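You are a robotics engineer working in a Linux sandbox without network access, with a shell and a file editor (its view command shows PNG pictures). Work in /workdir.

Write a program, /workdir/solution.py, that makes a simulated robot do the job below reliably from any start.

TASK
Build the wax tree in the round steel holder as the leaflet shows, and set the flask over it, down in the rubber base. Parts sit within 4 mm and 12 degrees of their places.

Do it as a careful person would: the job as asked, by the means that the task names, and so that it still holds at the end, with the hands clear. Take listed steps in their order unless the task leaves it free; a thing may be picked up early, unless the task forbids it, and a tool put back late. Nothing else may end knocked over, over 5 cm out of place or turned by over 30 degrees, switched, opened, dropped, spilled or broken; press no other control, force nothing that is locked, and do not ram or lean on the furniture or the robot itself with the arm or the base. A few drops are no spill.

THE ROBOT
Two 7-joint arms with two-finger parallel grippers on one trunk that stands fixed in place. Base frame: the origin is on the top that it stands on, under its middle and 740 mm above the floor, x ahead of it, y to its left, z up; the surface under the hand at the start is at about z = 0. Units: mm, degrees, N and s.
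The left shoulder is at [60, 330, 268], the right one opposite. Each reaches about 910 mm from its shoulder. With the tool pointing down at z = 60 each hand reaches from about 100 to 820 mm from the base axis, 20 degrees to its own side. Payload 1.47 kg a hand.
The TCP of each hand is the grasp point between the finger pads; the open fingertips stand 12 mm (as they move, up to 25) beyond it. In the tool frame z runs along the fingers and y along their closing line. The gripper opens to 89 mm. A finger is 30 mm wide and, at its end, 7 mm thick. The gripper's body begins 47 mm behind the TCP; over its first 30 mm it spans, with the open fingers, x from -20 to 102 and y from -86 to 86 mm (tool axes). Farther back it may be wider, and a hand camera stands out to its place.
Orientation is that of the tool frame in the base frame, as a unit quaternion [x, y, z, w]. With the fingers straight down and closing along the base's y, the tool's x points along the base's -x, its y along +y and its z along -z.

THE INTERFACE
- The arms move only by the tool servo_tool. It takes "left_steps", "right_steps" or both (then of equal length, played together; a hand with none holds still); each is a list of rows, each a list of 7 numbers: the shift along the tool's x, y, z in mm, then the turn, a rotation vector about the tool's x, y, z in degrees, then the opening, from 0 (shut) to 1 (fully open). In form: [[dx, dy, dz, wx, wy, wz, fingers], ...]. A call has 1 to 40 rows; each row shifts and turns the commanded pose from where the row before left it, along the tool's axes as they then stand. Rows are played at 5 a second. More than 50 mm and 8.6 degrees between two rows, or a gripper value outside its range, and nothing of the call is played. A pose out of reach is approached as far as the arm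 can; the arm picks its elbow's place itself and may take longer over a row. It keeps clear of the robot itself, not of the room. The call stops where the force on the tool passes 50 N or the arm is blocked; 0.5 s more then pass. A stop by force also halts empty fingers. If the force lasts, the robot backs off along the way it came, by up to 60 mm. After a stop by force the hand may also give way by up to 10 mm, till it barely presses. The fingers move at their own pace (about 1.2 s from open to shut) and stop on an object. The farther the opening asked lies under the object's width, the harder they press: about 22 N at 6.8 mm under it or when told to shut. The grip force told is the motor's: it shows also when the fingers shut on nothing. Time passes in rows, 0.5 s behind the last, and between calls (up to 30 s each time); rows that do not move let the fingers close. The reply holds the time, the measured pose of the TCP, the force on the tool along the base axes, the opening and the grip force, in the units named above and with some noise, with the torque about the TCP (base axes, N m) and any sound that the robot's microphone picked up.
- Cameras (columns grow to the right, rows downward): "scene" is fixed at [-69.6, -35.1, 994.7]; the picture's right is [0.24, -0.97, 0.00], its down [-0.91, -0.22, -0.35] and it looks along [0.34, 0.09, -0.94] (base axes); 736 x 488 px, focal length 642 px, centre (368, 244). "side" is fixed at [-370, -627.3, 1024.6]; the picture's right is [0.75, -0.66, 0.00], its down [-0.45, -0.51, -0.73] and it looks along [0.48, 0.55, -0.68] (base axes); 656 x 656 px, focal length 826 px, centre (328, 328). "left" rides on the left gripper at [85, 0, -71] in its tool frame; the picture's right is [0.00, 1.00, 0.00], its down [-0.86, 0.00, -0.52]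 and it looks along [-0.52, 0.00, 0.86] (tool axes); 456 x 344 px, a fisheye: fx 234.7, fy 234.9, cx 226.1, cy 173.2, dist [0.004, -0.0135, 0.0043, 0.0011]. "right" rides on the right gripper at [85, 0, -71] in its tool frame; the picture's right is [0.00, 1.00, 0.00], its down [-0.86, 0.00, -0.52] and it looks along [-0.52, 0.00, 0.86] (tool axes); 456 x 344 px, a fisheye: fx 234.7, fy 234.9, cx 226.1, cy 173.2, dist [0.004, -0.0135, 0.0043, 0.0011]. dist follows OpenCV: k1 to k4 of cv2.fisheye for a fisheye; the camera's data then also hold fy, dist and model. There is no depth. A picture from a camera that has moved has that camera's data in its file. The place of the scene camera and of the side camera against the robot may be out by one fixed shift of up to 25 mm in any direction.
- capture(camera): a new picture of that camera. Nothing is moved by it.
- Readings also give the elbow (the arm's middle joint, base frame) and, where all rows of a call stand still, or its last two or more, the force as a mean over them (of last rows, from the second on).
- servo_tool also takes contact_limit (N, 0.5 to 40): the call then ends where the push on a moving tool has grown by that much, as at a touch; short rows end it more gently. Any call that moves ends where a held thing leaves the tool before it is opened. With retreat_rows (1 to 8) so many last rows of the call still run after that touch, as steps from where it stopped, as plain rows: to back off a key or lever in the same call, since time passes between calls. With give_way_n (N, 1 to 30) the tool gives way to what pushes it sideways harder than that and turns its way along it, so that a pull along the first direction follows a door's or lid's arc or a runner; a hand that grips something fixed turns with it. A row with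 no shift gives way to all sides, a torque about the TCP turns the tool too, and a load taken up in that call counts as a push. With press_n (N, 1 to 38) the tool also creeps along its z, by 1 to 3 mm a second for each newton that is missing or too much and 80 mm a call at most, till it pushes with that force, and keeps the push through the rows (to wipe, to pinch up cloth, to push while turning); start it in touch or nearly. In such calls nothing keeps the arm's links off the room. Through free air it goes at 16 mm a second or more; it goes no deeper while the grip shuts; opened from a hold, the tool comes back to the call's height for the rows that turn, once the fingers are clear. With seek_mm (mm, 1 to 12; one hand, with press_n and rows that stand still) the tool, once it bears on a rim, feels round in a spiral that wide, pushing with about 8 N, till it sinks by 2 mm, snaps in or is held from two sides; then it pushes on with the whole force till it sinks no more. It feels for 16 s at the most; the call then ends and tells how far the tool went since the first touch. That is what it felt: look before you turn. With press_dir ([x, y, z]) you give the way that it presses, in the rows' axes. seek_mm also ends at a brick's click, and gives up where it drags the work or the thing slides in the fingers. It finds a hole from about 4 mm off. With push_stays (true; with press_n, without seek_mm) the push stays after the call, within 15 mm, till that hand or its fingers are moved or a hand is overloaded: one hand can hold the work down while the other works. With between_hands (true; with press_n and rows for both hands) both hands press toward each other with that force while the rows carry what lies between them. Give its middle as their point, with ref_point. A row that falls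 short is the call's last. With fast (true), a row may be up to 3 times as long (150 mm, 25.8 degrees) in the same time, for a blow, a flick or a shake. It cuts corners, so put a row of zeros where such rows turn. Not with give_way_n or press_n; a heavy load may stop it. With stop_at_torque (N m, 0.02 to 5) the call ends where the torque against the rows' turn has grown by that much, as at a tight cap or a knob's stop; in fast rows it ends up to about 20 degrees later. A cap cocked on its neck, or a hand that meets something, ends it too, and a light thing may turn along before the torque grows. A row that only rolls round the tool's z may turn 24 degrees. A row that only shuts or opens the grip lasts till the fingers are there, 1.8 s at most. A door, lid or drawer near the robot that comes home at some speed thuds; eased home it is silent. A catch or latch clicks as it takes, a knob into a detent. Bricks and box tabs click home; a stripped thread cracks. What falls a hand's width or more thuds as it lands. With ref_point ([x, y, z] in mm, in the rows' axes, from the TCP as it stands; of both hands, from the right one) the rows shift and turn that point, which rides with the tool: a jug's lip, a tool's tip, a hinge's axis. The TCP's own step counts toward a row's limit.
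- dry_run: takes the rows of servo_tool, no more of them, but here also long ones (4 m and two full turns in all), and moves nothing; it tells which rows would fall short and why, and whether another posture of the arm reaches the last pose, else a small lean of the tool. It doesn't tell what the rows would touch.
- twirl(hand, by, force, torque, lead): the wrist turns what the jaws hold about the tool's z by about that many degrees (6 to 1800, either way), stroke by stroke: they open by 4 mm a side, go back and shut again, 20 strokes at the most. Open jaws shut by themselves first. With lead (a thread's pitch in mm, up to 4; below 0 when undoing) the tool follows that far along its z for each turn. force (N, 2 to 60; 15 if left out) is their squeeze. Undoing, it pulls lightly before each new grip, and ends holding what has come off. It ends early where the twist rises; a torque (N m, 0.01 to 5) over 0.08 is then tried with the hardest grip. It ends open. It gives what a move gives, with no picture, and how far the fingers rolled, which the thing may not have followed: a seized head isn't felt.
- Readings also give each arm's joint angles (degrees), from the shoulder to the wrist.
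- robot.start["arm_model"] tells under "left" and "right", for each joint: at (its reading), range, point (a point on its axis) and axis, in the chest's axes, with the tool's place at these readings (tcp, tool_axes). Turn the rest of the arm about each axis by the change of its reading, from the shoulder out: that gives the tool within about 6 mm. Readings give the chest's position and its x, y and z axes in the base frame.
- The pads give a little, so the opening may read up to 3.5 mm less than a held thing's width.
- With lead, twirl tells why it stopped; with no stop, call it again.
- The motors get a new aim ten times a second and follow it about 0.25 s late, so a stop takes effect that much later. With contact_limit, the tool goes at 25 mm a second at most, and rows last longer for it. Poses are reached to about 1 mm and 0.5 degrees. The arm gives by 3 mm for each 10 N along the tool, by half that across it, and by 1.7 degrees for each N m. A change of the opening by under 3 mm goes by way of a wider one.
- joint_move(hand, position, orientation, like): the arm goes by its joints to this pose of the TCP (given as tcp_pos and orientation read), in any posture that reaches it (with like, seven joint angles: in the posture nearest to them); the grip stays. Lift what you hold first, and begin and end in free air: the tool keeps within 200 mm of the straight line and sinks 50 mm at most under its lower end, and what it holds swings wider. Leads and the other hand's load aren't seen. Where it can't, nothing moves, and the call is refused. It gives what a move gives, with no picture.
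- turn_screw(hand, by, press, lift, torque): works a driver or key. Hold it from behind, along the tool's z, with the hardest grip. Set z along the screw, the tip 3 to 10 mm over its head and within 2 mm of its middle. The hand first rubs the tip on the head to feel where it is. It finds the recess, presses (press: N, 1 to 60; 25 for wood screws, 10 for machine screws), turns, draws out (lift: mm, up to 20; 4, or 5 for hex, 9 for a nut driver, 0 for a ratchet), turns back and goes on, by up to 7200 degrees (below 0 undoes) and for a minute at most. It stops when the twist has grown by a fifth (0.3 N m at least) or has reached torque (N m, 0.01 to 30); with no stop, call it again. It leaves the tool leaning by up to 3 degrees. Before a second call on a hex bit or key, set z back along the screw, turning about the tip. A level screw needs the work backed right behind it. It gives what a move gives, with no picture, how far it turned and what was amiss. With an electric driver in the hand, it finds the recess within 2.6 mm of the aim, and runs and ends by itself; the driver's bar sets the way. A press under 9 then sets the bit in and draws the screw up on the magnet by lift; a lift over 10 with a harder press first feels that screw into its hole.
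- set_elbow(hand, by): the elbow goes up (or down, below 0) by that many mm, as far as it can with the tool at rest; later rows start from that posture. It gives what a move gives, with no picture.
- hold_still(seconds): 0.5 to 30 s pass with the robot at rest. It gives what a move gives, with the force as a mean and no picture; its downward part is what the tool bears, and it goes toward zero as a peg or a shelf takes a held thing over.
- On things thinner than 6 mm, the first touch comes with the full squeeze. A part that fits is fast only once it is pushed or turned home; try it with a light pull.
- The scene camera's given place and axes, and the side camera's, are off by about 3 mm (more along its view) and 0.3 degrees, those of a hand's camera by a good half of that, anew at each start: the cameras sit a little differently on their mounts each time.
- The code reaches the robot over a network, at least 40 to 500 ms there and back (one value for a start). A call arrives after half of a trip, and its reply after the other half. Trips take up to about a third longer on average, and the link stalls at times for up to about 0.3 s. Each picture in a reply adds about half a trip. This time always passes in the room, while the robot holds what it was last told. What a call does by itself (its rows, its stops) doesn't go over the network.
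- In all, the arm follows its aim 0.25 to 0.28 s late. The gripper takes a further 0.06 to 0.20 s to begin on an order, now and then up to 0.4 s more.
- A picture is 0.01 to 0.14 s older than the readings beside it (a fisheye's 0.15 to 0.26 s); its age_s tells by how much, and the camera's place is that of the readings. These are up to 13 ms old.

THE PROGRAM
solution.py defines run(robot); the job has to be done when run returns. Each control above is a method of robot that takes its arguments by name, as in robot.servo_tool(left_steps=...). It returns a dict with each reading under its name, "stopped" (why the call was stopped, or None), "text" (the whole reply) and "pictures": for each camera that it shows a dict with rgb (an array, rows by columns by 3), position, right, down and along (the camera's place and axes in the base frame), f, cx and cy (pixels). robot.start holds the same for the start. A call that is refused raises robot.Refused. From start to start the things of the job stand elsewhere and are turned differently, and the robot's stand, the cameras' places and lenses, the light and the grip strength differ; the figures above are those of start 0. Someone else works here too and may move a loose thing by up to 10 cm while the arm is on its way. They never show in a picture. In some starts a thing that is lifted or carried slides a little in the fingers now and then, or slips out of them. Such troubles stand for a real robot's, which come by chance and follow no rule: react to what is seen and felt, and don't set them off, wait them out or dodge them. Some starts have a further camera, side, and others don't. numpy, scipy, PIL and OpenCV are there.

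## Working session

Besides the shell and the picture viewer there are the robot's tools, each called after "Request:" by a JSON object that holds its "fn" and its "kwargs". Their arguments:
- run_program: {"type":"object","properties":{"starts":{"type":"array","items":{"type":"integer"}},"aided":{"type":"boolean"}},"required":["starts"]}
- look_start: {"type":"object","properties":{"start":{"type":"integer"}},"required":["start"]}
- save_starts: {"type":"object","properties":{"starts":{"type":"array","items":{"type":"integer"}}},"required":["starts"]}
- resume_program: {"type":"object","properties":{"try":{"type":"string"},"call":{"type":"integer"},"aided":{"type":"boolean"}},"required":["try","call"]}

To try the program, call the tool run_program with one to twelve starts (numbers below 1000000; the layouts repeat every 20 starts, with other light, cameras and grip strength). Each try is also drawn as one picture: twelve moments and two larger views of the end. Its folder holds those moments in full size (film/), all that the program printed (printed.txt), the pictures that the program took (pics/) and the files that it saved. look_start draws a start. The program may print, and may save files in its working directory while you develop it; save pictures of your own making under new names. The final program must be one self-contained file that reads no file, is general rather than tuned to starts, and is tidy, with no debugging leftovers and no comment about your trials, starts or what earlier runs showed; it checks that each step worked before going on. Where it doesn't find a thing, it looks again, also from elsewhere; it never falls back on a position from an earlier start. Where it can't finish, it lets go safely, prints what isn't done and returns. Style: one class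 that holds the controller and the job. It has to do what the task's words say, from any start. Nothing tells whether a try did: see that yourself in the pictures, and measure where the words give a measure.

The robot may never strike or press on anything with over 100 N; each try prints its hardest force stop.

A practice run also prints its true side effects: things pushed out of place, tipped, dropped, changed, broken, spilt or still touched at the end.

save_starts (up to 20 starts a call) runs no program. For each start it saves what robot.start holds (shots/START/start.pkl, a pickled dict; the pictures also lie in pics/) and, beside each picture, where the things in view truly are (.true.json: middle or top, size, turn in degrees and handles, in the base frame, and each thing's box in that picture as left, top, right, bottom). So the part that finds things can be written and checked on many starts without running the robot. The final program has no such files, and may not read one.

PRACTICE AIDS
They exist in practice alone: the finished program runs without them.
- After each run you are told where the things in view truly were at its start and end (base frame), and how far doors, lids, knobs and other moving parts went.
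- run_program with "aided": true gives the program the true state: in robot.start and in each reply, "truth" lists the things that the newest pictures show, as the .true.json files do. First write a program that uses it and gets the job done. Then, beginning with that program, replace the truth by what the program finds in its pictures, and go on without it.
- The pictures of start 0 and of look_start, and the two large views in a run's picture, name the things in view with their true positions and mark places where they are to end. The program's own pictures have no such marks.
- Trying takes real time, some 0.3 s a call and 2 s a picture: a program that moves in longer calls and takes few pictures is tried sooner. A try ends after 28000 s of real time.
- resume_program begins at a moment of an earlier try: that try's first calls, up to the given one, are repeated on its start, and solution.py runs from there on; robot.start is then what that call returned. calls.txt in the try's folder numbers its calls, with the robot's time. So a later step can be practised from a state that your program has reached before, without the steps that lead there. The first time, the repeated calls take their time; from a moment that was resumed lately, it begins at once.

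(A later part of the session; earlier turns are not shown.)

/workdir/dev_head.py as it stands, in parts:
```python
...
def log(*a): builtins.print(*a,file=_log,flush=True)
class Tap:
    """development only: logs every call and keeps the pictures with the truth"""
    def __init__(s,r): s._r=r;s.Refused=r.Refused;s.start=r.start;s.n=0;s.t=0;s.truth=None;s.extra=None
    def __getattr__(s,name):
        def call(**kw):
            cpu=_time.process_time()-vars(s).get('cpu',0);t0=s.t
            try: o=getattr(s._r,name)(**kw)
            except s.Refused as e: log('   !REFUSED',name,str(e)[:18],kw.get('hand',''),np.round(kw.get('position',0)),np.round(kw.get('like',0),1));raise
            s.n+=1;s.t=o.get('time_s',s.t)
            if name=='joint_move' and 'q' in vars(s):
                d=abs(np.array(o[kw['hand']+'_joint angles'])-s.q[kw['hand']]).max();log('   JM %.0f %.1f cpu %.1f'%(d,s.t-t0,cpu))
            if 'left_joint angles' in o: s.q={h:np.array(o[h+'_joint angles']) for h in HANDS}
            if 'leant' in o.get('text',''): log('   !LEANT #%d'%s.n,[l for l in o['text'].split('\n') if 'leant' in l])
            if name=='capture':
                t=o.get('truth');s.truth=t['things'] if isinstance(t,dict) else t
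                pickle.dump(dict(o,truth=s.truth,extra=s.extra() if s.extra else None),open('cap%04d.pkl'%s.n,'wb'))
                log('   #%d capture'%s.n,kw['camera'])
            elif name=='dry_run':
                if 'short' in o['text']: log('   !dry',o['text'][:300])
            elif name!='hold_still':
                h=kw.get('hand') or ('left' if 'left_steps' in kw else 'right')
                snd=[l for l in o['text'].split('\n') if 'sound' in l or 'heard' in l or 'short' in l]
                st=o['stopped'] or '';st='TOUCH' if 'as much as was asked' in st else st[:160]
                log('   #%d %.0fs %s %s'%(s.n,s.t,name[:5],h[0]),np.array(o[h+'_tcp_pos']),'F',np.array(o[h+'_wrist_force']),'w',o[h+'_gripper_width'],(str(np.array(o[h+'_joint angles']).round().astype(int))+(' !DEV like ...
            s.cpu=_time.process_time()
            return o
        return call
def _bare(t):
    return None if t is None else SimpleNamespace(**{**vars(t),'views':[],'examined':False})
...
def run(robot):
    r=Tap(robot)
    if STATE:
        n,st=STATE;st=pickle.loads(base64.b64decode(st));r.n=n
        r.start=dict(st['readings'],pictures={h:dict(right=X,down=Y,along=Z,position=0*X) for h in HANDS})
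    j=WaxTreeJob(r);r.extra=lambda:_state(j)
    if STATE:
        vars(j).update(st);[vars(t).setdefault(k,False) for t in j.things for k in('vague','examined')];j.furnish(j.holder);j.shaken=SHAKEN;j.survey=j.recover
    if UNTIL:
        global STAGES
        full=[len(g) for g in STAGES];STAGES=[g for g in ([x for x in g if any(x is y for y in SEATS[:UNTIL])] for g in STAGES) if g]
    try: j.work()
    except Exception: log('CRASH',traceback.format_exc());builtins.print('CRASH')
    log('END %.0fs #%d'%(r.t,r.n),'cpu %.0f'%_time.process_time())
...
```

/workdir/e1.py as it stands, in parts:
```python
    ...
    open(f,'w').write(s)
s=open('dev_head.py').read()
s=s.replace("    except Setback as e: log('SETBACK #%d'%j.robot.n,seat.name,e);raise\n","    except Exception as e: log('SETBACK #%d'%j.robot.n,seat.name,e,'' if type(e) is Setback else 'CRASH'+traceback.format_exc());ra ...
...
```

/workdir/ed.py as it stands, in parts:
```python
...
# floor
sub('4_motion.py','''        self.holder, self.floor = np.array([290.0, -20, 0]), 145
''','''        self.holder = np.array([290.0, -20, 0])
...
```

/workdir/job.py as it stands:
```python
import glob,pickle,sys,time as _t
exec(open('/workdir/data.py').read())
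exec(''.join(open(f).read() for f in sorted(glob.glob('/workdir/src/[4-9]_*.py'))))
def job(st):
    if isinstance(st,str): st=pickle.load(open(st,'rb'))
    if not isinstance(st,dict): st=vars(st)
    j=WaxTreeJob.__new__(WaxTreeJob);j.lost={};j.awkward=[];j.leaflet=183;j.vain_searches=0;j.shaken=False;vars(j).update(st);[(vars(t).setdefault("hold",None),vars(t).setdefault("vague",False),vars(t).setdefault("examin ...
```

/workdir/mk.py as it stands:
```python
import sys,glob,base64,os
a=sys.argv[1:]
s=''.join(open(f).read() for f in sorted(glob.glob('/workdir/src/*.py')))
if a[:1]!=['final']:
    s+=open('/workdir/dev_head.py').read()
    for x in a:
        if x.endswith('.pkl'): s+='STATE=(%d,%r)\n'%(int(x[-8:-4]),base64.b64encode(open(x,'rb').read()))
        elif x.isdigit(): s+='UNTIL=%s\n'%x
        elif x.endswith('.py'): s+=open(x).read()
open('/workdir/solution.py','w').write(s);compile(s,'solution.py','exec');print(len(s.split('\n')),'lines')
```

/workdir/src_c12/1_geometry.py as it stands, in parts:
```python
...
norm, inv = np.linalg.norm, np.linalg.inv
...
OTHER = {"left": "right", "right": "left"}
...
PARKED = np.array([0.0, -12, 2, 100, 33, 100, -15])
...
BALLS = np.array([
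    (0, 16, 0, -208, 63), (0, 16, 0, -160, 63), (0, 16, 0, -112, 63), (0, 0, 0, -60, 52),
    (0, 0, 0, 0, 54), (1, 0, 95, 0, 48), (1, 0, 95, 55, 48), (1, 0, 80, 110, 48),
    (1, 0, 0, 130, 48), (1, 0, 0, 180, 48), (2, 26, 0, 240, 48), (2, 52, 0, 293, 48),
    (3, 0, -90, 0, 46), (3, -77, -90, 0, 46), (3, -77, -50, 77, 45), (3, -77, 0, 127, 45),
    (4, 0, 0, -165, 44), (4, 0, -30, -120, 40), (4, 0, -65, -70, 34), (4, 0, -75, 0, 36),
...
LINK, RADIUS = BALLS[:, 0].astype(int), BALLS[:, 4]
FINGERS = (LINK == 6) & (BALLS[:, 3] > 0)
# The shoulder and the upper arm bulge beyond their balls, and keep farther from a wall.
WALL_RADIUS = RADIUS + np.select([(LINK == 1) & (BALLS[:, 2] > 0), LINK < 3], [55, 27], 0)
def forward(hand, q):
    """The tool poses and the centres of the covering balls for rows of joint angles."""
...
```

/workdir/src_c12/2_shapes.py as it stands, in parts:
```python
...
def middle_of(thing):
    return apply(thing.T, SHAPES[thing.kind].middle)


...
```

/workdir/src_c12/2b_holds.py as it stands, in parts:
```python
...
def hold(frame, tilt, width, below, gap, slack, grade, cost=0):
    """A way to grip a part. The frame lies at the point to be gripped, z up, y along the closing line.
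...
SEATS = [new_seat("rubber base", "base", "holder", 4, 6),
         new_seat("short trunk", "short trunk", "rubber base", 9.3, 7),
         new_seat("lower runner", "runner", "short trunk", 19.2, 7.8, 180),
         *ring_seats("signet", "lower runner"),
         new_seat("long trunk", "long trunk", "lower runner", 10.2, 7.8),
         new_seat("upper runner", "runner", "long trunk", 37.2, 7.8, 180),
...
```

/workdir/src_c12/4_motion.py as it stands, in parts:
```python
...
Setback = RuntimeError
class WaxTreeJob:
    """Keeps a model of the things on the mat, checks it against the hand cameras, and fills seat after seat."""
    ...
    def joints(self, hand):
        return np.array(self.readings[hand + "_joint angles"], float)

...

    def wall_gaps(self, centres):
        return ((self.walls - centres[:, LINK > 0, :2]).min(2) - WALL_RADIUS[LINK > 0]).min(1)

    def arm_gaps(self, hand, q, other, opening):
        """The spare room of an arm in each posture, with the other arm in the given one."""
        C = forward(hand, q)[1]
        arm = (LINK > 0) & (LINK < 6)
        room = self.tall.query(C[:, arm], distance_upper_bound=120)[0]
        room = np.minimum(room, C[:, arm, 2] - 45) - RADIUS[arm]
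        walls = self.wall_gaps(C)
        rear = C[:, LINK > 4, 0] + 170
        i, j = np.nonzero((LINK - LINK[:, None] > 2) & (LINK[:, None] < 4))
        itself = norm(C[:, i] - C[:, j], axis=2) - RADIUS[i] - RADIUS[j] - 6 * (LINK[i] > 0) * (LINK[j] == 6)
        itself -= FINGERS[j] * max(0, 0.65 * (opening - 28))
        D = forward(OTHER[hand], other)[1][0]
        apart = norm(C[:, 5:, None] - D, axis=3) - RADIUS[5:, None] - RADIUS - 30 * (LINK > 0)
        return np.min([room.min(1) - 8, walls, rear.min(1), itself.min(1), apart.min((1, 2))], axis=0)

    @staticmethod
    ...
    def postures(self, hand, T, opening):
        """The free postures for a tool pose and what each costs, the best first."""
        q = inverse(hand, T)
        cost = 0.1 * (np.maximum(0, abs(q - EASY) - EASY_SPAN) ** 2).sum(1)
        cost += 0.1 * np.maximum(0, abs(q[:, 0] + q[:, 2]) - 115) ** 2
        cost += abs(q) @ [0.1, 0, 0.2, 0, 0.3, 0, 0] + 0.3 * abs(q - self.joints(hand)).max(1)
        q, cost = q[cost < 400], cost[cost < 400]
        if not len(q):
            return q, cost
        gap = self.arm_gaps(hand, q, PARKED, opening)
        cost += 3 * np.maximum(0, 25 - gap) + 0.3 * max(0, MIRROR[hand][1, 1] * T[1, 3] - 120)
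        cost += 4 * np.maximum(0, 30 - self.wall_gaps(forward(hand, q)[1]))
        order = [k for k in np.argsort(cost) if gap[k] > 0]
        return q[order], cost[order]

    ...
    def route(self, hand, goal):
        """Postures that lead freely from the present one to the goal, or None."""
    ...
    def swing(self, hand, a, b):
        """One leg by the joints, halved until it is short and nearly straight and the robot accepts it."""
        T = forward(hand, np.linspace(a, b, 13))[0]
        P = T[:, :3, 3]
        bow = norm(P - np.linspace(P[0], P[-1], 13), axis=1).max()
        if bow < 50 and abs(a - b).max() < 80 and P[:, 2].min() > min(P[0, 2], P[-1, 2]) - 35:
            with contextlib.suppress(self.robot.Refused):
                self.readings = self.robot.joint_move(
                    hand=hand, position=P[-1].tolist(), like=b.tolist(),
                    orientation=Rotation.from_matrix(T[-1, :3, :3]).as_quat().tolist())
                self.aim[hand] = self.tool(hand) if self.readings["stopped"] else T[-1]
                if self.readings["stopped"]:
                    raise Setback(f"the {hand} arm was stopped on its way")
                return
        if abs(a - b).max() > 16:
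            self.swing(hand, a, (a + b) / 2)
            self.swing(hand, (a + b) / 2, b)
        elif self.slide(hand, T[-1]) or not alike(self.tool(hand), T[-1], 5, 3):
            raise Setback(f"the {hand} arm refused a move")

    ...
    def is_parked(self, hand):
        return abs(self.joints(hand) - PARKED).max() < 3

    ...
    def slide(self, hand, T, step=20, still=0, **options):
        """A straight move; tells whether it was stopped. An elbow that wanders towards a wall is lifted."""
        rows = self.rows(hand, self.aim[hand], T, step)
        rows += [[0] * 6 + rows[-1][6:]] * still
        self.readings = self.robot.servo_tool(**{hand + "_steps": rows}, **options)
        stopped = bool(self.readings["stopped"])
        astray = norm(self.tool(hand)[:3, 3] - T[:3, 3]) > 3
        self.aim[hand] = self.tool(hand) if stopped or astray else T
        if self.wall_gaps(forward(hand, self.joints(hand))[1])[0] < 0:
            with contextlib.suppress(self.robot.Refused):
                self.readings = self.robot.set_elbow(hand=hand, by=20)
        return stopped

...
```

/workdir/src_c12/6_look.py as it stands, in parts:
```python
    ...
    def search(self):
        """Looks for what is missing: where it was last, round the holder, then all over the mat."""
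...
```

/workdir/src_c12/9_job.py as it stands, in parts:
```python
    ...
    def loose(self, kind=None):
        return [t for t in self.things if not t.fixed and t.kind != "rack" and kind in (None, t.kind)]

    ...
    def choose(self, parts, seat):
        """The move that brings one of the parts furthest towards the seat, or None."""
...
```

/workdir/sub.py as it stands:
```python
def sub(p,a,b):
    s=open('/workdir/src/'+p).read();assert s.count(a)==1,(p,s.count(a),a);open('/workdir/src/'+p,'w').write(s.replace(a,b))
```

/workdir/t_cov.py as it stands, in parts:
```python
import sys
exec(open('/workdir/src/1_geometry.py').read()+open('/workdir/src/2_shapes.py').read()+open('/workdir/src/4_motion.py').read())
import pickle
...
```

```bash
cd /workdir && cat > t93.py <<'E'
exec(open('/workdir/job.py').read())
import re
np.set_printoptions(precision=0,suppress=True,linewidth=220)
OK=[];BAD=[]
for f in sorted(glob.glob('runs/0[23]*/log.txt')):
    for l in open(f):
        m=re.search(r'#(\d+) \d+s joint (.) .* w \S+ \[([-\d ]+)\]( !DEV like \[([-\d ]+)\])?',l)
        if m and 'stopped' not in l:
            q=np.array(m[3].split(),float)
            if m[4]:
                k=np.array(m[5].split(),float);C=forward('left',np.array([q,k]))[1]
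                if norm(C[0,11]-C[1,11])>15: BAD.append((f[5:-8],m[2],'dev',k,q))
            else: OK.append(q)
        m=re.search(r'REFUSED joint_move (.{18}) (\w+) \[.*?\] \[(.*?)\]',l)
        if m: BAD.append((f[5:-8],m[2][0],'ref',np.array(m[3].split(),float),''))
OK=np.array(OK);C=forward('left',OK)[1]
print(len(OK),'min x',np.percentile(C[:,LINK>0,0].min(1),[0,.1,1,5,10,50]),'q2',np.percentile(OK[:,1],[0,.1,1,5,50,95,99,100]))
seen=set()
for run,h,kind,k,q in BAD:
    key=(run,tuple((k/12).round()))
    if key in seen or run<'027': continue
    seen.add(key)
    T,C=forward('left',k);print(run,h,kind,k,q,'elbow',C[0,11],'tcp',T[0,:3,3])
pickle.dump((OK,BAD),open('jm.pkl','wb'))
E
python t93.py | cut -c1-190 | tail -62
```

```text
027_start19 l ref [  35.   47.   56.   91.  -45.   58. -144.]  elbow [227. 161. 448.] tcp [ 200. -286.  122.]
027_start19 l dev [ 33. -54.  12. 116. -15.  94. -39.] [ 27. -25.  20.  90. 162. -92. 146.] elbow [-120.  434.  481.] tcp [248. 199. 530.]
027_start19 l ref [77. 56.  1. 46.  0. 89.  8.]  elbow [122.  66. 390.] tcp [ 201. -310.  143.]
027_start19 l ref [-53. -92.  43. 177.  53.  93. 100.]  elbow [-88.  73. 294.] tcp [251. 340. 139.]
027_start19 l ref [-46. -87.  37. 176.  45.  90.  80.]  elbow [-121.  100.  323.] tcp [241. 332. 144.]
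027_start19 l ref [-49. -90.  40. 176.  49.  91.  90.]  elbow [-106.   86.  308.] tcp [245. 335. 141.]
027_start19 l ref [56. 35. 26. 88. -4. 58. 41.]  elbow [157. 147. 481.] tcp [ 173. -283.  144.]
027_start19 l ref [55. 33. 26. 92. -3. 54. 17.]  elbow [156. 153. 487.] tcp [ 176. -277.  136.]
027_start19 l ref [54. 32. 26. 94. -2. 51.  5.]  elbow [156. 157. 490.] tcp [ 179. -275.  133.]
027_start19 r ref [-18. -60.  36. 168.  27.  84. 156.]  elbow [-152.  227.  449.] tcp [205. 280. 138.]
027_start19 r ref [-17. -59.  34. 167.  25.  83. 147.]  elbow [-150.  235.  456.] tcp [210. 279. 143.]
027_start19 l ref [-69. -81. -27. 174. -18.  82. 117.]  elbow [-64.  75. 359.] tcp [ 78. 494. 169.]
027_start19 l ref [78. 60. -1. 40. -0. 89. -8.]  elbow [119.  56. 368.] tcp [ 208. -317.  125.]
027_start19 l ref [-64. -87. -30. 175. -22.  85. 129.]  elbow [-89.  79. 329.] tcp [ 78. 491. 169.]
027_start19 l ref [-64. -82. -17. 174. -11.  79. 137.]  elbow [-79.  84. 360.] tcp [113. 495. 183.]
027_start3 r ref [ 53.  25.  28. 132.   0.  -8. -16.]  elbow [140. 183. 514.] tcp [ 139. -246.   85.]
029_start105 l ref [ 32.  -5.   9. 116.   5.  54. -43.]  elbow [ 76. 310. 564.] tcp [436. -17. 296.]
029_start112 r ref [ 24. -12. -62.  66.  35. 173.  17.]  elbow [ 46. 386. 560.] tcp [155. 406. 615.]
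029_start116 r ref [116.  10. -35. 167.  17. -39.   8.]  elbow [ 46. 234. 549.] tcp [200. -71.  98.]
029_start116 r ref [ 53. -45.  -4. 176.  22.  89. -72.]  elbow [-40. 467. 512.] tcp [ 17. 227. 125.]
029_start118 r ref [ 60.  -2.   5. 160.   8. -18.  -4.]  elbow [ 77. 293. 563.] tcp [278. -71. 134.]
029_start119 l ref [ -36.  -87.   47.  177.   39.   83. -123.]  elbow [-151.  126.  319.] tcp [228. 357. 130.]
029_start119 l ref [ -35.  -84.   41.  177.   35.   82. -100.]  elbow [-155.  137.  339.] tcp [229. 354. 135.]
029_start119 l ref [-34. -82.  38. 177.  33.  81. -88.]  elbow [-156.  142.  350.] tcp [229. 354. 136.]
029_start119 l ref [ -36.  -85.   44.  177.   37.   82. -112.]  elbow [-153.  132.  330.] tcp [228. 355. 132.]
029_start119 l ref [ 35. -28.  -9. 150.  -8.  82.  85.]  elbow [-12. 390. 550.] tcp [263. 258. 180.]
030_start200 r ref [ 60.  19.   2. 103.  -4.  84. 160.]  elbow [131. 204. 528.] tcp [284. -50. 158.]
030_start200 r ref [  0. -12.   2. 100.  33. 100. -15.]  elbow [ 50. 328. 565.] tcp [424. 177. 440.]
030_start200 r ref [-15.  -5.  58. 164. -69. -40.  28.]  elbow [ 75. 289. 562.] tcp [178. -44. 142.]
030_start200 r ref [ -5.  -4.  47. 147. -48. -15.  57.]  elbow [ 76. 293. 563.] tcp [373. -80. 206.]
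030_start202 r ref [-13.  -2.  48. 144. -56. -14.  59.]  elbow [ 94. 298. 562.] tcp [418. -49. 203.]
030_start202 l ref [36. -4.  4. 95. 15. 62. 55.]  elbow [ 83. 309. 564.] tcp [455. -64. 456.]
030_start203 r ref [ 55.  25.  26. 132.   0.  -8. -15.]  elbow [136. 181. 514.] tcp [ 140. -247.   86.]
030_start203 r dev [ 170.   84. -128.  148.   11.   41. -140.] [ 79. -38.   0. 142. -72.  88. -80.] elbow [-217.  240.  330.] tcp [335.  96. 437.]
030_start203 r ref [ 27.   3.  41. 159.  15. -17. 170.]  elbow [ 91. 276. 559.] tcp [256. -74. 102.]
030_start207 r ref [ 21. -17.  20. 143. -10.  14.  21.]  elbow [ 17. 328. 562.] tcp [447.   8. 275.]
030_start207 r ref [ 38.  -0.   7. 146.  10.  -6.   6.]  elbow [ 95. 295. 561.] tcp [443. -30. 184.]
030_start208 l ref [ -1.   6.  58. 143. -31.  -5. -39.]  elbow [120. 287. 556.] tcp [ 299. -142.  168.]
030_start208 l ref [36. -4.  4. 95. 15. 62. 55.]  elbow [ 83. 309. 564.] tcp [455. -64. 456.]
030_start210 r ref [ 72.  -1. -38. 138.  30.  75.  27.]  elbow [101. 307. 562.] tcp [238.  75. 135.]
030_start214 l ref [ 17.  -5.  16. 133. -29.  10.  38.]  elbow [ 78. 309. 564.] tcp [523.   8. 278.]
035_start302 r ref [ -1.  -1.  36. 143. -57. -13.  60.]  elbow [ 99. 300. 562.] tcp [421. -49. 203.]
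035_start303 r ref [ 93.  14. -24. 157.   4. -35.   8.]  elbow [ 75. 210. 540.] tcp [ 254. -111.   98.]
035_start303 l ref [ 10. -62.  34. 165.  24.  87. 152.]  elbow [-178.  344.  446.] tcp [165. 215. 162.]
035_start303 l ref [ 20. -54.  37. 166.  18.  83. 150.]  elbow [-151.  373.  473.] tcp [154. 221. 141.]
035_start303 l ref [ 11. -65.  41. 168.  29.  86. 142.]  elbow [-190.  344.  429.] tcp [157. 213. 138.]
035_start303 l ref [ -1.  -2.  60. 131. -20.  74.  97.]  elbow [ 77. 285. 562.] tcp [298.  78. 158.]
035_start303 r dev [ 57. -56.  15. 126.   8.  52. 129.] [ 88. -52.   2. 125. -24.  56. 153.] elbow [-68. 503. 473.] tcp [117. -13. 583.]
035_start304 l ref [ -9.   3.  59. 133.  50.   2.  53.]  elbow [108. 293. 559.] tcp [464. -69. 227.]
035_start304 r dev [-88.  81. 169. 124. -37.  78. -76.] [-114.   76.  167.  126.  -13.   67.  -95.] elbow [ 80. 611. 364.] tcp [262. 215. 606.]
035_start304 r ref [ -2.  26.  31. 130.  61. 126. -19.]  elbow [231. 311. 511.] tcp [190.  38. 318.]
035_start306 r ref [ 72.  -1. -11. 128.  19.  19.  29.]  elbow [ 83. 290. 562.] tcp [ 329. -168.  252.]
035_start306 r ref [ 45.  13.   6. 144. -72. -25.  36.]  elbow [138. 245. 542.] tcp [ 213. -120.  104.]
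035_start313 l ref [ 30.   3.   2. 119. -57.   5.  45.]  elbow [118. 295. 558.] tcp [572. -40. 337.]
035_start313 r ref [ 31. -54.  17. 130.  10.  14.  81.]  elbow [-127.  425.  479.] tcp [261.  13. 701.]
035_start315 r dev [ 48. -55. -41. 116.  65.  95.  21.] [ 32. -44. -39. 115.  75. 109.  16.] elbow [-60. 514. 468.] tcp [246. 253. 689.]
035_start317 r ref [ 22.  -1.   1. 123. -46.  10.  48.]  elbow [103. 311. 562.] tcp [606.  67. 323.]
035_start317 r dev [ 31. -72.  -3.  94.  17.  16. 144.] [-32. -54. -29.  88. 105.  66. 114.] elbow [-164.  468.  408.] tcp [-19. 419. 995.]
035_start317 r ref [ 19.  53.  59. 121.   3.  -4. -66.]  elbow [282. 205. 422.] tcp [ 174. -288.   83.]
035_start317 l ref [-20.   7.  42. 127.   1.  94. -91.]  elbow [143. 322. 554.] tcp [295. 219. 157.]
035_start317 r ref [ 37. -71.  37. 177.  47.  73.  94.]  elbow [-170.  464.  401.] tcp [109. 128. 124.]
035_start317 r ref [ 40. -70.  35. 177.  44.  72.  84.]  elbow [-158.  476.  409.] tcp [105. 131. 125.]
```

```bash
cd /workdir && python t93.py | head -1; cat t28.py | head -40; cat sub.py; grep -n "STATIONS" -A6 src/2b_holds.py src/2_shapes.py src/5_stock.py src/3_vision.py | head -20
```

```text
13666 min x [-589. -275. -189. -106.  -59.   -2.] q2 [-99. -84. -69. -49.  -6.  33.  51.  86.]
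import sys,glob,pickle,numpy as np
run=sys.argv[1];lo=int(sys.argv[2]);hi=int(sys.argv[3]);last={}
for f in sorted(glob.glob('/workdir/runs/%s/cap*.pkl'%run)):
    n=int(f[-8:-4])
    if not lo<=n<=hi: continue
    o=pickle.load(open(f,'rb'));out=[]
    for t in o['truth'] or []:
        if sys.argv[4] in t['name']:
            s='(%d,%d,%d)y%d t%d'%(*t['centre'],t['yaw'],t['tilt'])
            if s not in last: out.append(s)
            last[s]=1
    if out: print(n,' '.join(out))
def sub(p,a,b):
    s=open('/workdir/src/'+p).read();assert s.count(a)==1,(p,s.count(a),a);open('/workdir/src/'+p,'w').write(s.replace(a,b))
src/3_vision.py:7:STATIONS = {"right": [(370, -20, 330, 180, -10), (440, -70, 270, 180, -15), (440, -260, 270, 150, -15),
src/3_vision.py-8-                      (290, -270, 270, 180, 0), (230, -130, 270, 180, 5)],
src/3_vision.py-9-            "left": [(230, 110, 270, 180, 5), (300, 300, 270, 180, 5), (340, 400, 270, -140, -10),
src/3_vision.py-10-                     (490, 380, 420, 180, -30), (440, 320, 270, -170, -15), (440, 120, 270, 180, -15),
src/3_vision.py-11-                     (400, 200, 400, -150, -10)]}
src/3_vision.py-12-
src/3_vision.py-13-Exception ignored on flushing sys.stdout:
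BrokenPipeError: [Errno 32] Broken pipe
```

```bash
cd /workdir && python - <<'E'
from sub import sub
sub('4_motion.py','''    def wall_gaps(self, centres):
        return ((self.walls - centres[:, LINK > 0, :2]).min(2) - WALL_RADIUS[LINK > 0]).min(1)
''','''    def wall_gaps(self, centres):
        """The spare room to the walls. Near its own foot an arm dodges by itself, and so needs more."""
        gaps = ((self.walls - centres[:, LINK > 0, :2]).min(2) - WALL_RADIUS[LINK > 0]).min(1)
        foot = norm(centres[:, LINK == 0, None] - centres[:, None, LINK > 2], axis=3) - RADIUS[LINK > 2]
        return gaps - 8 - np.maximum(0, 60 + RADIUS[LINK == 0] - foot.min(2)).max(1)
''')
sub('4_motion.py','''        walls = self.wall_gaps(C)
        rear = C[:, LINK > 4, 0] + 170
''','''        bounded = [C[:, LINK > 4, 0].min(1) + 170, C[:, ELBOW, 0] + 110, 590 - C[:, FINGERS, 2].max(1)]
''')
sub('4_motion.py','''        return np.min([room.min(1) - 8, walls, rear.min(1), itself.min(1), apart.min((1, 2))], axis=0)
''','''        return np.min([room.min(1) - 8, self.wall_gaps(C), *bounded, itself.min(1), apart.min((1, 2))], axis=0)
''')
sub('1_geometry.py','''FINGERS = (LINK == 6) & (BALLS[:, 3] > 0)
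''','''ELBOW, FINGERS = np.flatnonzero(LINK == 2)[-1], (LINK == 6) & (BALLS[:, 3] > 0)
''')
sub('4_motion.py','''        cost += 4 * np.maximum(0, 30 - self.wall_gaps(forward(hand, q)[1]))
''','''        cost += 4 * np.maximum(0, 22 - self.wall_gaps(forward(hand, q)[1]))
''')
sub('4_motion.py','''        if self.wall_gaps(forward(hand, self.joints(hand))[1])[0] < 0:
            with contextlib.suppress(self.robot.Refused):
                self.readings = self.robot.set_elbow(hand=hand, by=20)
''','')
sub('4_motion.py','''A straight move; tells whether it was stopped. An elbow that wanders towards a wall is lifted.''','''A straight move; tells whether it was stopped.''')
sub('4_motion.py','''        T = forward(hand, np.linspace(a, b, 13))[0]
        P = T[:, :3, 3]
        bow = norm(P - np.linspace(P[0], P[-1], 13), axis=1).max()
        if bow < 50 and abs(a - b).max() < 80 and P[:, 2].min() > min(P[0, 2], P[-1, 2]) - 35:
''','''        T, C = forward(hand, np.linspace(a, b, 13))
        P, longest = T[:, :3, 3], 80 if self.wall_gaps(C).min() > 25 else 30
        bow = norm(P - np.linspace(P[0], P[-1], 13), axis=1).max()
        if bow < 50 and abs(a - b).max() < longest and P[:, 2].min() > min(P[0, 2], P[-1, 2]) - 35:
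''')
sub('4_motion.py','''                    raise Setback(f"the {hand} arm was stopped on its way")
                return
''','''                    raise Setback(f"the {hand} arm was stopped on its way")
                if norm(forward(hand, self.joints(hand))[1][0, ELBOW] - C[-1, ELBOW]) > 30:
                    raise Setback(f"the {hand} arm took another posture")
                return
''')
s=open('dev_head.py').read()
s=s.replace("""if name[0]=='j' else 'L%s'%kw.get('contact_limit',''),st""","""if name[0]=='j' else 'L%s'%kw.get('contact_limit',''),_wall(s,h,o),st""")
s=s.replace("def _bare(t):","""def _wall(s,h,o):
    if h!='left' or not s.job: return ''
    q=np.array(o['left_joint angles']);g=(s.job.walls[1]-forward(h,q)[1][0,LINK>0,1]-WALL_RADIUS[LINK>0]).min()
    return '' if g>25 else ('wall %.0f'%g if g>3 else '!WALL %.0f %s'%(g,q.round()))
def _bare(t):""").replace("s.extra=None","s.extra=None;s.job=None").replace("j=WaxTreeJob(r);r.extra","j=WaxTreeJob(r);r.job=j;r.extra")
open('dev_head.py','w').write(s)
E
cat > t94.py <<'E'
exec(open('/workdir/job.py').read())
import re,os
np.set_printoptions(precision=0,suppress=True,linewidth=220)
for run in sys.argv[1:]:
    L=open('runs/%s/log.txt'%run).read().split('\n');seat=None
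    for l in L:
        m=re.match(r'== (.*?) #',l)
        if m: seat=next(s for s in SEATS if s.name==m[1])
        m=re.match(r'PICK #(\d+) (\w+) (.*?)\[(.*?)\].*cost (\d+) hold (\d+) (\w+)',l)
        if m and m[2]=='left' and os.path.exists('runs/%s/state%04d.pkl'%(run,int(m[1]))):
            j=job('runs/%s/state%04d.pkl'%(run,int(m[1])));t0=_t.time()
            p=np.array(m[4].split(),float);part=min(j.loose(),key=lambda t:norm(middle_of(t)-p))
            mv=j.choose([part],seat);t1=_t.time()
            r=''
            if mv:
                ok=j.route(mv.hand,mv.way.above)
                if ok is None and not j.is_parked(OTHER[mv.hand]):
                    j.readings[OTHER[mv.hand]+'_joint angles']=PARKED;ok=j.route(mv.hand,mv.way.above)
                r='%s %.0f hold %d %s route %s'%(mv.hand,mv.way.cost,mv.hold.cost,'seat' if mv.goal.seat else 'rack' if mv.goal.depth else 'aside',ok and len(ok))
            same=mv and mv.hand=='left' and abs(mv.way.cost-int(m[5]))<25 and m[7] in r and ok is not None
            if not same: print(run[-3:],m[1],m[3],p,'was',m[5],m[6],m[7],'| now',r,'%.0fs %.0fs'%(t1-t0,_t.time()-t1),flush=True)
E
export OMP_NUM_THREADS=1 OPENBLAS_NUM_THREADS=1; (timeout 560 python t94.py 035_start302 035_start303 030_start200 > o1.txt 2>&1 &  timeout 560 python t94.py 035_start304 035_start317 030_start214 > o2.txt 2>&1; wait); cat o1.txt o2.txt
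```

```text
303 649 signet [260. 214.  33.] was 47 0 seat | now right 57 hold 0 seat route 3 0s 1s
303 685 signet [138. 251.   4.] was 149 30 rack | now left 101 hold 110 aside route 1 24s 0s
303 692 signet [137. 249.   4.] was 219 30 rack | now right 180 hold 60 aside route 1 26s 0s
303 702 signet [137. 250.   4.] was 300 30 rack | now right 145 hold 110 aside route 2 31s 0s
303 724 signet [138. 249.   4.] was 143 30 rack | now left 94 hold 110 aside route 1 29s 0s
303 731 signet [136. 249.   4.] was 219 30 rack | now right 180 hold 60 aside route 1 29s 0s
303 741 signet [137. 250.   4.] was 300 30 rack | now right 145 hold 110 aside route 2 29s 0s
303 772 signet [155. 216.   4.] was 162 47 rack | now left 188 hold 30 rack route 3 1s 4s
200 1279 signet [176. 328.   4.] was 160 40 rack | now left 157 hold 60 aside route 1 21s 0s
200 1523 band [228. 184.  33.] was 69 0 seat | now right 39 hold 0 seat route 1 1s 0s
304 553 signet [141. 145.  33.] was 69 44 seat | now right 45 hold 44 seat route 1 1s 0s
304 604 signet [338. 212.   4.] was 67 60 aside | now right 63 hold 60 aside route 2 11s 1s
317 278 signet [276. 149.  33.] was 61 0 seat | now left 26 hold 0 seat route 1 0s 0s
317 880 signet [277. 146.  33.] was 61 0 seat | now left 27 hold 0 seat route 1 0s 0s
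214 529 signet [273. 181.  33.] was 46 0 seat | now right 46 hold 0 seat route 1 0s 0s
214 1529 band [405.  96.  19.] was 14 134 aside | now left 43 hold 130 aside route 1 18s 0s
```

```bash
cd /workdir && diff -r src_c12 src; python mk.py; pgrep -af t94 || true
```

```text
diff -r src_c12/1_geometry.py src/1_geometry.py
116c116
< FINGERS = (LINK == 6) & (BALLS[:, 3] > 0)
---
> ELBOW, FINGERS = np.flatnonzero(LINK == 2)[-1], (LINK == 6) & (BALLS[:, 3] > 0)
diff -r src_c12/4_motion.py src/4_motion.py
62c62,65
<         return ((self.walls - centres[:, LINK > 0, :2]).min(2) - WALL_RADIUS[LINK > 0]).min(1)
---
>         """The spare room to the walls. Near its own foot an arm dodges by itself, and so needs more."""
>         gaps = ((self.walls - centres[:, LINK > 0, :2]).min(2) - WALL_RADIUS[LINK > 0]).min(1)
>         foot = norm(centres[:, LINK == 0, None] - centres[:, None, LINK > 2], axis=3) - RADIUS[LINK > 2]
>         return gaps - 8 - np.maximum(0, 60 + RADIUS[LINK == 0] - foot.min(2)).max(1)
70,71c73
<         walls = self.wall_gaps(C)
<         rear = C[:, LINK > 4, 0] + 170
---
>         bounded = [C[:, LINK > 4, 0].min(1) + 170, C[:, ELBOW, 0] + 110, 590 - C[:, FINGERS, 2].max(1)]
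77c79
<         return np.min([room.min(1) - 8, walls, rear.min(1), itself.min(1), apart.min((1, 2))], axis=0)
---
>         return np.min([room.min(1) - 8, self.wall_gaps(C), *bounded, itself.min(1), apart.min((1, 2))], axis=0)
98c100
<         cost += 4 * np.maximum(0, 30 - self.wall_gaps(forward(hand, q)[1]))
---
>         cost += 4 * np.maximum(0, 22 - self.wall_gaps(forward(hand, q)[1]))
187,188c189,190
<         T = forward(hand, np.linspace(a, b, 13))[0]
<         P = T[:, :3, 3]
---
>         T, C = forward(hand, np.linspace(a, b, 13))
>         P, longest = T[:, :3, 3], 80 if self.wall_gaps(C).min() > 25 else 30
190c192
<         if bow < 50 and abs(a - b).max() < 80 and P[:, 2].min() > min(P[0, 2], P[-1, 2]) - 35:
---
>         if bow < 50 and abs(a - b).max() < longest and P[:, 2].min() > min(P[0, 2], P[-1, 2]) - 35:
197a200,201
>                 if norm(forward(hand, self.joints(hand))[1][0, ELBOW] - C[-1, ELBOW]) > 30:
>                     raise Setback(f"the {hand} arm took another posture")
235c239
<         """A straight move; tells whether it was stopped. An elbow that wanders towards a wall is lifted."""
---
>         """A straight move; tells whether it was stopped."""
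242,244d245
<         if self.wall_gaps(forward(hand, self.joints(hand))[1])[0] < 0:
<             with contextlib.suppress(self.robot.Refused):
<                 self.readings = self.robot.set_elbow(hand=hand, by=20)
2306 lines
```

Request:
{"fn": "run_program", "kwargs": {"starts": [403,404,417,418,405,414], "aided": true}}

```text
start 403: the program ran to its end; ended at 2120 s after 1397 calls; force stops 0; side effects: none; picture: runs/037_start403/film.png
truly, at the start (base frame, mm): rubber sprue base middle [397.0, -286.0, 10.0], turned -28.0 degrees; short wax trunk middle [126.0, 141.0, 14.0], turned -7.0 degrees; wax runner middle [235.0, -339.0, 9.0], turned -148.0 degrees; green signet pattern middle [140.0, 256.0, 4.0], turned -23.0 degrees; green signet pattern middle [375.0, 281.0, 4.0], turned 124.0 degrees; green signet pattern middle [200.0, 173.0, 4.0], turned -26.0 degrees; green signet pattern middle [241.0, -246.0, 4.0], turned 140.0 degrees; green signet pattern middle [179.0, -52.0, 4.0], turned 11.0 degrees; long wax trunk middle [216.0, 40.0, 23.0], turned 145.0 degrees; wax runner middle [461.0, -147.0, 9.0], turned 99.0 degrees; blue band pattern middle [302.0, 215.0, 25.0], turned 3.0 degrees; blue band pattern middle [304.0, 175.0, 25.0], turned 3.0 degrees; blue band pattern middle [306.0, 135.0, 25.0], turned 3.0 degrees; blue band pattern middle [307.0, 95.0, 25.0], turned 3.0 degrees; blue band pattern middle [309.0, 55.0, 25.0], turned 3.0 degrees; purple heart pattern middle [442.0, -31.0, 18.0], turned -155.0 degrees
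truly, at the end (base frame, mm): rubber sprue base middle [337.0, -71.0, 14.0], turned -30.0 degrees; short wax trunk middle [337.0, -71.0, 26.0], turned 22.0 degrees; wax runner middle [335.0, -72.0, 84.0], turned -17.0 degrees; green signet pattern middle [330.0, -99.0, 55.0], turned -109.0 degrees; green signet pattern middle [326.0, -43.0, 55.0], turned 109.0 degrees; green signet pattern middle [359.0, -88.0, 55.0], turned 146.0 degrees; green signet pattern middle [308.0, -73.0, 55.0], turned -177.0 degrees; green signet pattern middle [362.0, -54.0, 55.0], turned 40.0 degrees; long wax trunk middle [350.0, -97.0, 26.0], turned 58.0 degrees; wax runner middle [339.0, -69.0, 41.0], turned 127.0 degrees; blue band pattern middle [327.0, -97.0, 98.0], turned -108.0 degrees; blue band pattern middle [326.0, -42.0, 98.0], turned -70.0 degrees; blue band pattern middle [359.0, -86.0, 98.0], turned 144.0 degrees; blue band pattern middle [306.0, -70.0, 98.0], turned -179.0 degrees; blue band pattern middle [358.0, -52.0, 98.0], turned -144.0 degrees; purple heart pattern middle [335.0, -70.0, 104.0], turned -91.0 degrees

start 404: the program ran to its end; ended at 2189 s after 1275 calls; force stops 0; side effects: none; picture: runs/037_start404/film.png
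truly, at the start (base frame, mm): rubber sprue base middle [320.0, -282.0, 10.0], turned 118.0 degrees; short wax trunk middle [365.0, 64.0, 14.0], turned -97.0 degrees; wax runner middle [334.0, -104.0, 9.0], turned -72.0 degrees; green signet pattern middle [214.0, 244.0, 4.0], turned 80.0 degrees; green signet pattern middle [222.0, 339.0, 4.0], turned 65.0 degrees; green signet pattern middle [332.0, 213.0, 4.0], turned 81.0 degrees; green signet pattern middle [89.0, -104.0, 4.0], turned 40.0 degrees; green signet pattern middle [204.0, -117.0, 12.0], turned 112.0 degrees; long wax trunk middle [401.0, -149.0, 23.0], turned 104.0 degrees; wax runner middle [180.0, -255.0, 9.0], turned -50.0 degrees; blue band pattern middle [181.0, 134.0, 25.0], turned -18.0 degrees; blue band pattern middle [168.0, 96.0, 25.0], turned -18.0 degrees; blue band pattern middle [156.0, 58.0, 25.0], turned -18.0 degrees; blue band pattern middle [143.0, 20.0, 25.0], turned -18.0 degrees; blue band pattern middle [130.0, -18.0, 25.0], turned -18.0 degrees; purple heart pattern middle [362.0, 19.0, 18.0], turned -155.0 degrees
truly, at the end (base frame, mm): rubber sprue base middle [238.0, -70.0, 14.0], turned 109.0 degrees; short wax trunk middle [238.0, -70.0, 26.0], turned -111.0 degrees; wax runner middle [240.0, -72.0, 41.0], turned 54.0 degrees; green signet pattern middle [263.0, -86.0, 55.0], turned -35.0 degrees; green signet pattern middle [229.0, -98.0, 55.0], turned -108.0 degrees; green signet pattern middle [227.0, -44.0, 55.0], turned 110.0 degrees; green signet pattern middle [263.0, -54.0, 55.0], turned 35.0 degrees; green signet pattern middle [209.0, -70.0, 55.0], turned -1.0 degrees; long wax trunk middle [238.0, -71.0, 65.0], turned 129.0 degrees; wax runner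 middle [240.0, -69.0, 89.0], turned 126.0 degrees; blue band pattern middle [229.0, -98.0, 102.0], turned 72.0 degrees; blue band pattern middle [228.0, -44.0, 102.0], turned 108.0 degrees; blue band pattern middle [263.0, -87.0, 102.0], turned 144.0 degrees; blue band pattern middle [209.0, -71.0, 102.0], turned 0.0 degrees; blue band pattern middle [263.0, -55.0, 102.0], turned -143.0 degrees; purple heart pattern middle [238.0, -71.0, 108.0], turned -90.0 degrees

start 417: the program ran to its end; ended at 1623 s after 1176 calls; force stops 0; side effects: none; picture: runs/037_start417/film.png
truly, at the start (base frame, mm): rubber sprue base middle [495.0, -221.0, 10.0], turned 83.0 degrees; short wax trunk middle [172.0, 169.0, 14.0], turned 97.0 degrees; wax runner middle [288.0, -231.0, 9.0], turned -70.0 degrees; green signet pattern middle [481.0, 154.0, 4.0], turned -55.0 degrees; green signet pattern middle [189.0, 104.0, 4.0], turned -16.0 degrees; green signet pattern middle [166.0, 304.0, 4.0], turned 26.0 degrees; green signet pattern middle [312.0, -17.0, 13.0], turned -5.0 degrees; green signet pattern middle [200.0, -176.0, 4.0], turned -136.0 degrees; long wax trunk middle [249.0, 6.0, 23.0], turned -71.0 degrees; wax runner middle [180.0, -34.0, 9.0], turned 157.0 degrees; blue band pattern middle [312.0, 231.0, 25.0], turned 2.0 degrees; blue band pattern middle [313.0, 191.0, 25.0], turned 2.0 degrees; blue band pattern middle [315.0, 151.0, 25.0], turned 2.0 degrees; blue band pattern middle [316.0, 111.0, 25.0], turned 2.0 degrees; blue band pattern middle [318.0, 71.0, 25.0], turned 2.0 degrees; purple heart pattern middle [290.0, 329.0, 18.0], turned -155.0 degrees
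truly, at the end (base frame, mm): rubber sprue base middle [336.0, -70.0, 14.0], turned 85.0 degrees; short wax trunk middle [336.0, -70.0, 26.0], turned 154.0 degrees; wax runner middle [339.0, -72.0, 89.0], turned 55.0 degrees; green signet pattern middle [309.0, -70.0, 55.0], turned -177.0 degrees; green signet pattern middle [329.0, -98.0, 55.0], turned 74.0 degrees; green signet pattern middle [329.0, -42.0, 55.0], turned 110.0 degrees; green signet pattern middle [361.0, -53.0, 55.0], turned 39.0 degrees; green signet pattern middle [362.0, -87.0, 55.0], turned 144.0 degrees; long wax trunk middle [336.0, -70.0, 65.0], turned -70.0 degrees; wax runner middle [338.0, -68.0, 41.0], turned 126.0 degrees; blue band pattern middle [328.0, -96.0, 102.0], turned -107.0 degrees; blue band pattern middle [327.0, -42.0, 102.0], turned 107.0 degrees; blue band pattern middle [360.0, -87.0, 102.0], turned 144.0 degrees; blue band pattern middle [309.0, -71.0, 102.0], turned -179.0 degrees; blue band pattern middle [361.0, -54.0, 102.0], turned -144.0 degrees; purple heart pattern middle [337.0, -70.0, 108.0], turned -90.0 degrees

start 418: the program ran to its end; ended at 3034 s after 2176 calls; force stops 0; side effects: none; picture: runs/037_start418/film.png
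truly, at the start (base frame, mm): rubber sprue base middle [438.0, -216.0, 10.0], turned -167.0 degrees; short wax trunk middle [559.0, 229.0, 14.0], turned -166.0 degrees; wax runner middle [307.0, -275.0, 9.0], turned -3.0 degrees; green signet pattern middle [398.0, 4.0, 4.0], turned 99.0 degrees; green signet pattern middle [107.0, 87.0, 13.0], turned -97.0 degrees; green signet pattern middle [462.0, -49.0, 4.0], turned 107.0 degrees; green signet pattern middle [294.0, -46.0, 11.0], turned 30.0 degrees; green signet pattern middle [300.0, 77.0, 4.0], turned -151.0 degrees; long wax trunk middle [250.0, -99.0, 23.0], turned -141.0 degrees; wax runner middle [217.0, -166.0, 9.0], turned 62.0 degrees; blue band pattern middle [193.0, 164.0, 25.0], turned -12.0 degrees; blue band pattern middle [184.0, 124.0, 25.0], turned -12.0 degrees; blue band pattern middle [176.0, 85.0, 25.0], turned -12.0 degrees; blue band pattern middle [167.0, 46.0, 25.0], turned -12.0 degrees; blue band pattern middle [159.0, 7.0, 25.0], turned -12.0 degrees; purple heart pattern middle [282.0, 326.0, 18.0], turned -95.0 degrees
truly, at the end (base frame, mm): rubber sprue base middle [336.0, -70.0, 14.0], turned -138.0 degrees; short wax trunk middle [337.0, -70.0, 26.0], turned -166.0 degrees; wax runner middle [339.0, -69.0, 89.0], turned 124.0 degrees; green signet pattern middle [310.0, -67.0, 55.0], turned -12.0 degrees; green signet pattern middle [326.0, -99.0, 55.0], turned 72.0 degrees; green signet pattern middle [331.0, -42.0, 55.0], turned 110.0 degrees; green signet pattern middle [363.0, -53.0, 55.0], turned -143.0 degrees; green signet pattern middle [361.0, -87.0, 55.0], turned -34.0 degrees; long wax trunk middle [337.0, -70.0, 65.0], turned -144.0 degrees; wax runner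 middle [336.0, -67.0, 41.0], turned -165.0 degrees; blue band pattern middle [327.0, -98.0, 102.0], turned 69.0 degrees; blue band pattern middle [330.0, -42.0, 102.0], turned 104.0 degrees; blue band pattern middle [361.0, -90.0, 102.0], turned 144.0 degrees; blue band pattern middle [309.0, -71.0, 102.0], turned -2.0 degrees; blue band pattern middle [363.0, -56.0, 102.0], turned -145.0 degrees; purple heart pattern middle [337.0, -71.0, 108.0], turned -89.0 degrees
Stopped: no flask is to be seen. Not done: flask

start 405: the program ran to its end; ended at 4752 s after 2244 calls; force stops 0; side effects: none; picture: runs/037_start405/film.png
truly, at the start (base frame, mm): rubber sprue base middle [313.0, -269.0, 10.0], turned 144.0 degrees; short wax trunk middle [6.0, 199.0, 14.0], turned 180.0 degrees; wax runner middle [87.0, -91.0, 9.0], turned -90.0 degrees; green signet pattern middle [328.0, 239.0, 4.0], turned -34.0 degrees; green signet pattern middle [73.0, 14.0, 4.0], turned 174.0 degrees; green signet pattern middle [394.0, -100.0, 4.0], turned -108.0 degrees; green signet pattern middle [236.0, -41.0, 8.0], turned -31.0 degrees; green signet pattern middle [304.0, -59.0, 11.0], turned 89.0 degrees; long wax trunk middle [87.0, -184.0, 23.0], turned -125.0 degrees; wax runner middle [171.0, -192.0, 9.0], turned 41.0 degrees; blue band pattern middle [218.0, 227.0, 25.0], turned -2.0 degrees; blue band pattern middle [217.0, 187.0, 25.0], turned -2.0 degrees; blue band pattern middle [216.0, 147.0, 25.0], turned -2.0 degrees; blue band pattern middle [215.0, 107.0, 25.0], turned -2.0 degrees; blue band pattern middle [214.0, 67.0, 25.0], turned -2.0 degrees; purple heart pattern middle [356.0, -150.0, 18.0], turned 131.0 degrees
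truly, at the end (base frame, mm): rubber sprue base middle [236.0, -69.0, 14.0], turned 148.0 degrees; short wax trunk middle [236.0, -69.0, 26.0], turned 179.0 degrees; wax runner middle [87.0, -91.0, 9.0], turned -90.0 degrees; green signet pattern middle [261.0, -85.0, 55.0], turned -37.0 degrees; green signet pattern middle [73.0, 14.0, 4.0], turned 174.0 degrees; green signet pattern middle [228.0, -42.0, 55.0], turned -73.0 degrees; green signet pattern middle [262.0, -52.0, 55.0], turned 35.0 degrees; green signet pattern middle [209.0, -69.0, 55.0], turned 178.0 degrees; long wax trunk middle [87.0, -184.0, 23.0], turned -125.0 degrees; wax runner middle [236.0, -67.0, 41.0], turned -162.0 degrees; blue band pattern middle [217.0, 225.0, 25.0], turned -1.0 degrees; blue band pattern middle [216.0, 185.0, 25.0], turned -1.0 degrees; blue band pattern middle [215.0, 145.0, 25.0], turned -1.0 degrees; blue band pattern middle [215.0, 105.0, 25.0], turned -1.0 degrees; blue band pattern middle [214.0, 65.0, 25.0], turned -1.0 degrees; purple heart pattern middle [356.0, -150.0, 18.0], turned 131.0 degrees
Stopped: there is no way to grip the signet. Not done: signet 5, long trunk, upper runner, band 1, band 2, band 3, band 4, band 5, heart, flask

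start 414: the program ran to its end; ended at 1792 s after 1259 calls; force stops 0; side effects: none; picture: runs/037_start414/film.png
truly, at the start (base frame, mm): rubber sprue base middle [492.0, -322.0, 10.0], turned 8.0 degrees; short wax trunk middle [127.0, -74.0, 14.0], turned -51.0 degrees; wax runner middle [442.0, -164.0, 9.0], turned 82.0 degrees; green signet pattern middle [210.0, 43.0, 4.0], turned 4.0 degrees; green signet pattern middle [251.0, 7.0, 4.0], turned 133.0 degrees; green signet pattern middle [172.0, -175.0, 4.0], turned 21.0 degrees; green signet pattern middle [459.0, 43.0, 4.0], turned 60.0 degrees; green signet pattern middle [502.0, -104.0, 4.0], turned -109.0 degrees; long wax trunk middle [448.0, 183.0, 23.0], turned -72.0 degrees; wax runner middle [262.0, -254.0, 9.0], turned -170.0 degrees; blue band pattern middle [299.0, 265.0, 25.0], turned 8.0 degrees; blue band pattern middle [305.0, 225.0, 25.0], turned 8.0 degrees; blue band pattern middle [310.0, 186.0, 25.0], turned 8.0 degrees; blue band pattern middle [316.0, 146.0, 25.0], turned 8.0 degrees; blue band pattern middle [322.0, 107.0, 25.0], turned 8.0 degrees; purple heart pattern middle [172.0, 92.0, 18.0], turned 25.0 degrees
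truly, at the end (base frame, mm): rubber sprue base middle [337.0, -71.0, 14.0], turned 10.0 degrees; short wax trunk middle [337.0, -71.0, 26.0], turned 87.0 degrees; wax runner middle [336.0, -68.0, 41.0], turned -161.0 degrees; green signet pattern middle [361.0, -90.0, 55.0], turned 147.0 degrees; green signet pattern middle [362.0, -54.0, 55.0], turned 36.0 degrees; green signet pattern middle [329.0, -42.0, 55.0], turned 109.0 degrees; green signet pattern middle [329.0, -97.0, 55.0], turned 72.0 degrees; green signet pattern middle [308.0, -71.0, 55.0], turned -174.0 degrees; long wax trunk middle [337.0, -71.0, 65.0], turned -79.0 degrees; wax runner middle [336.0, -74.0, 89.0], turned -18.0 degrees; blue band pattern middle [328.0, -99.0, 102.0], turned 72.0 degrees; blue band pattern middle [328.0, -43.0, 102.0], turned -74.0 degrees; blue band pattern middle [361.0, -89.0, 102.0], turned 141.0 degrees; blue band pattern middle [310.0, -71.0, 102.0], turned -1.0 degrees; blue band pattern middle [362.0, -54.0, 102.0], turned -144.0 degrees; purple heart pattern middle [337.0, -71.0, 108.0], turned -90.0 degrees
```

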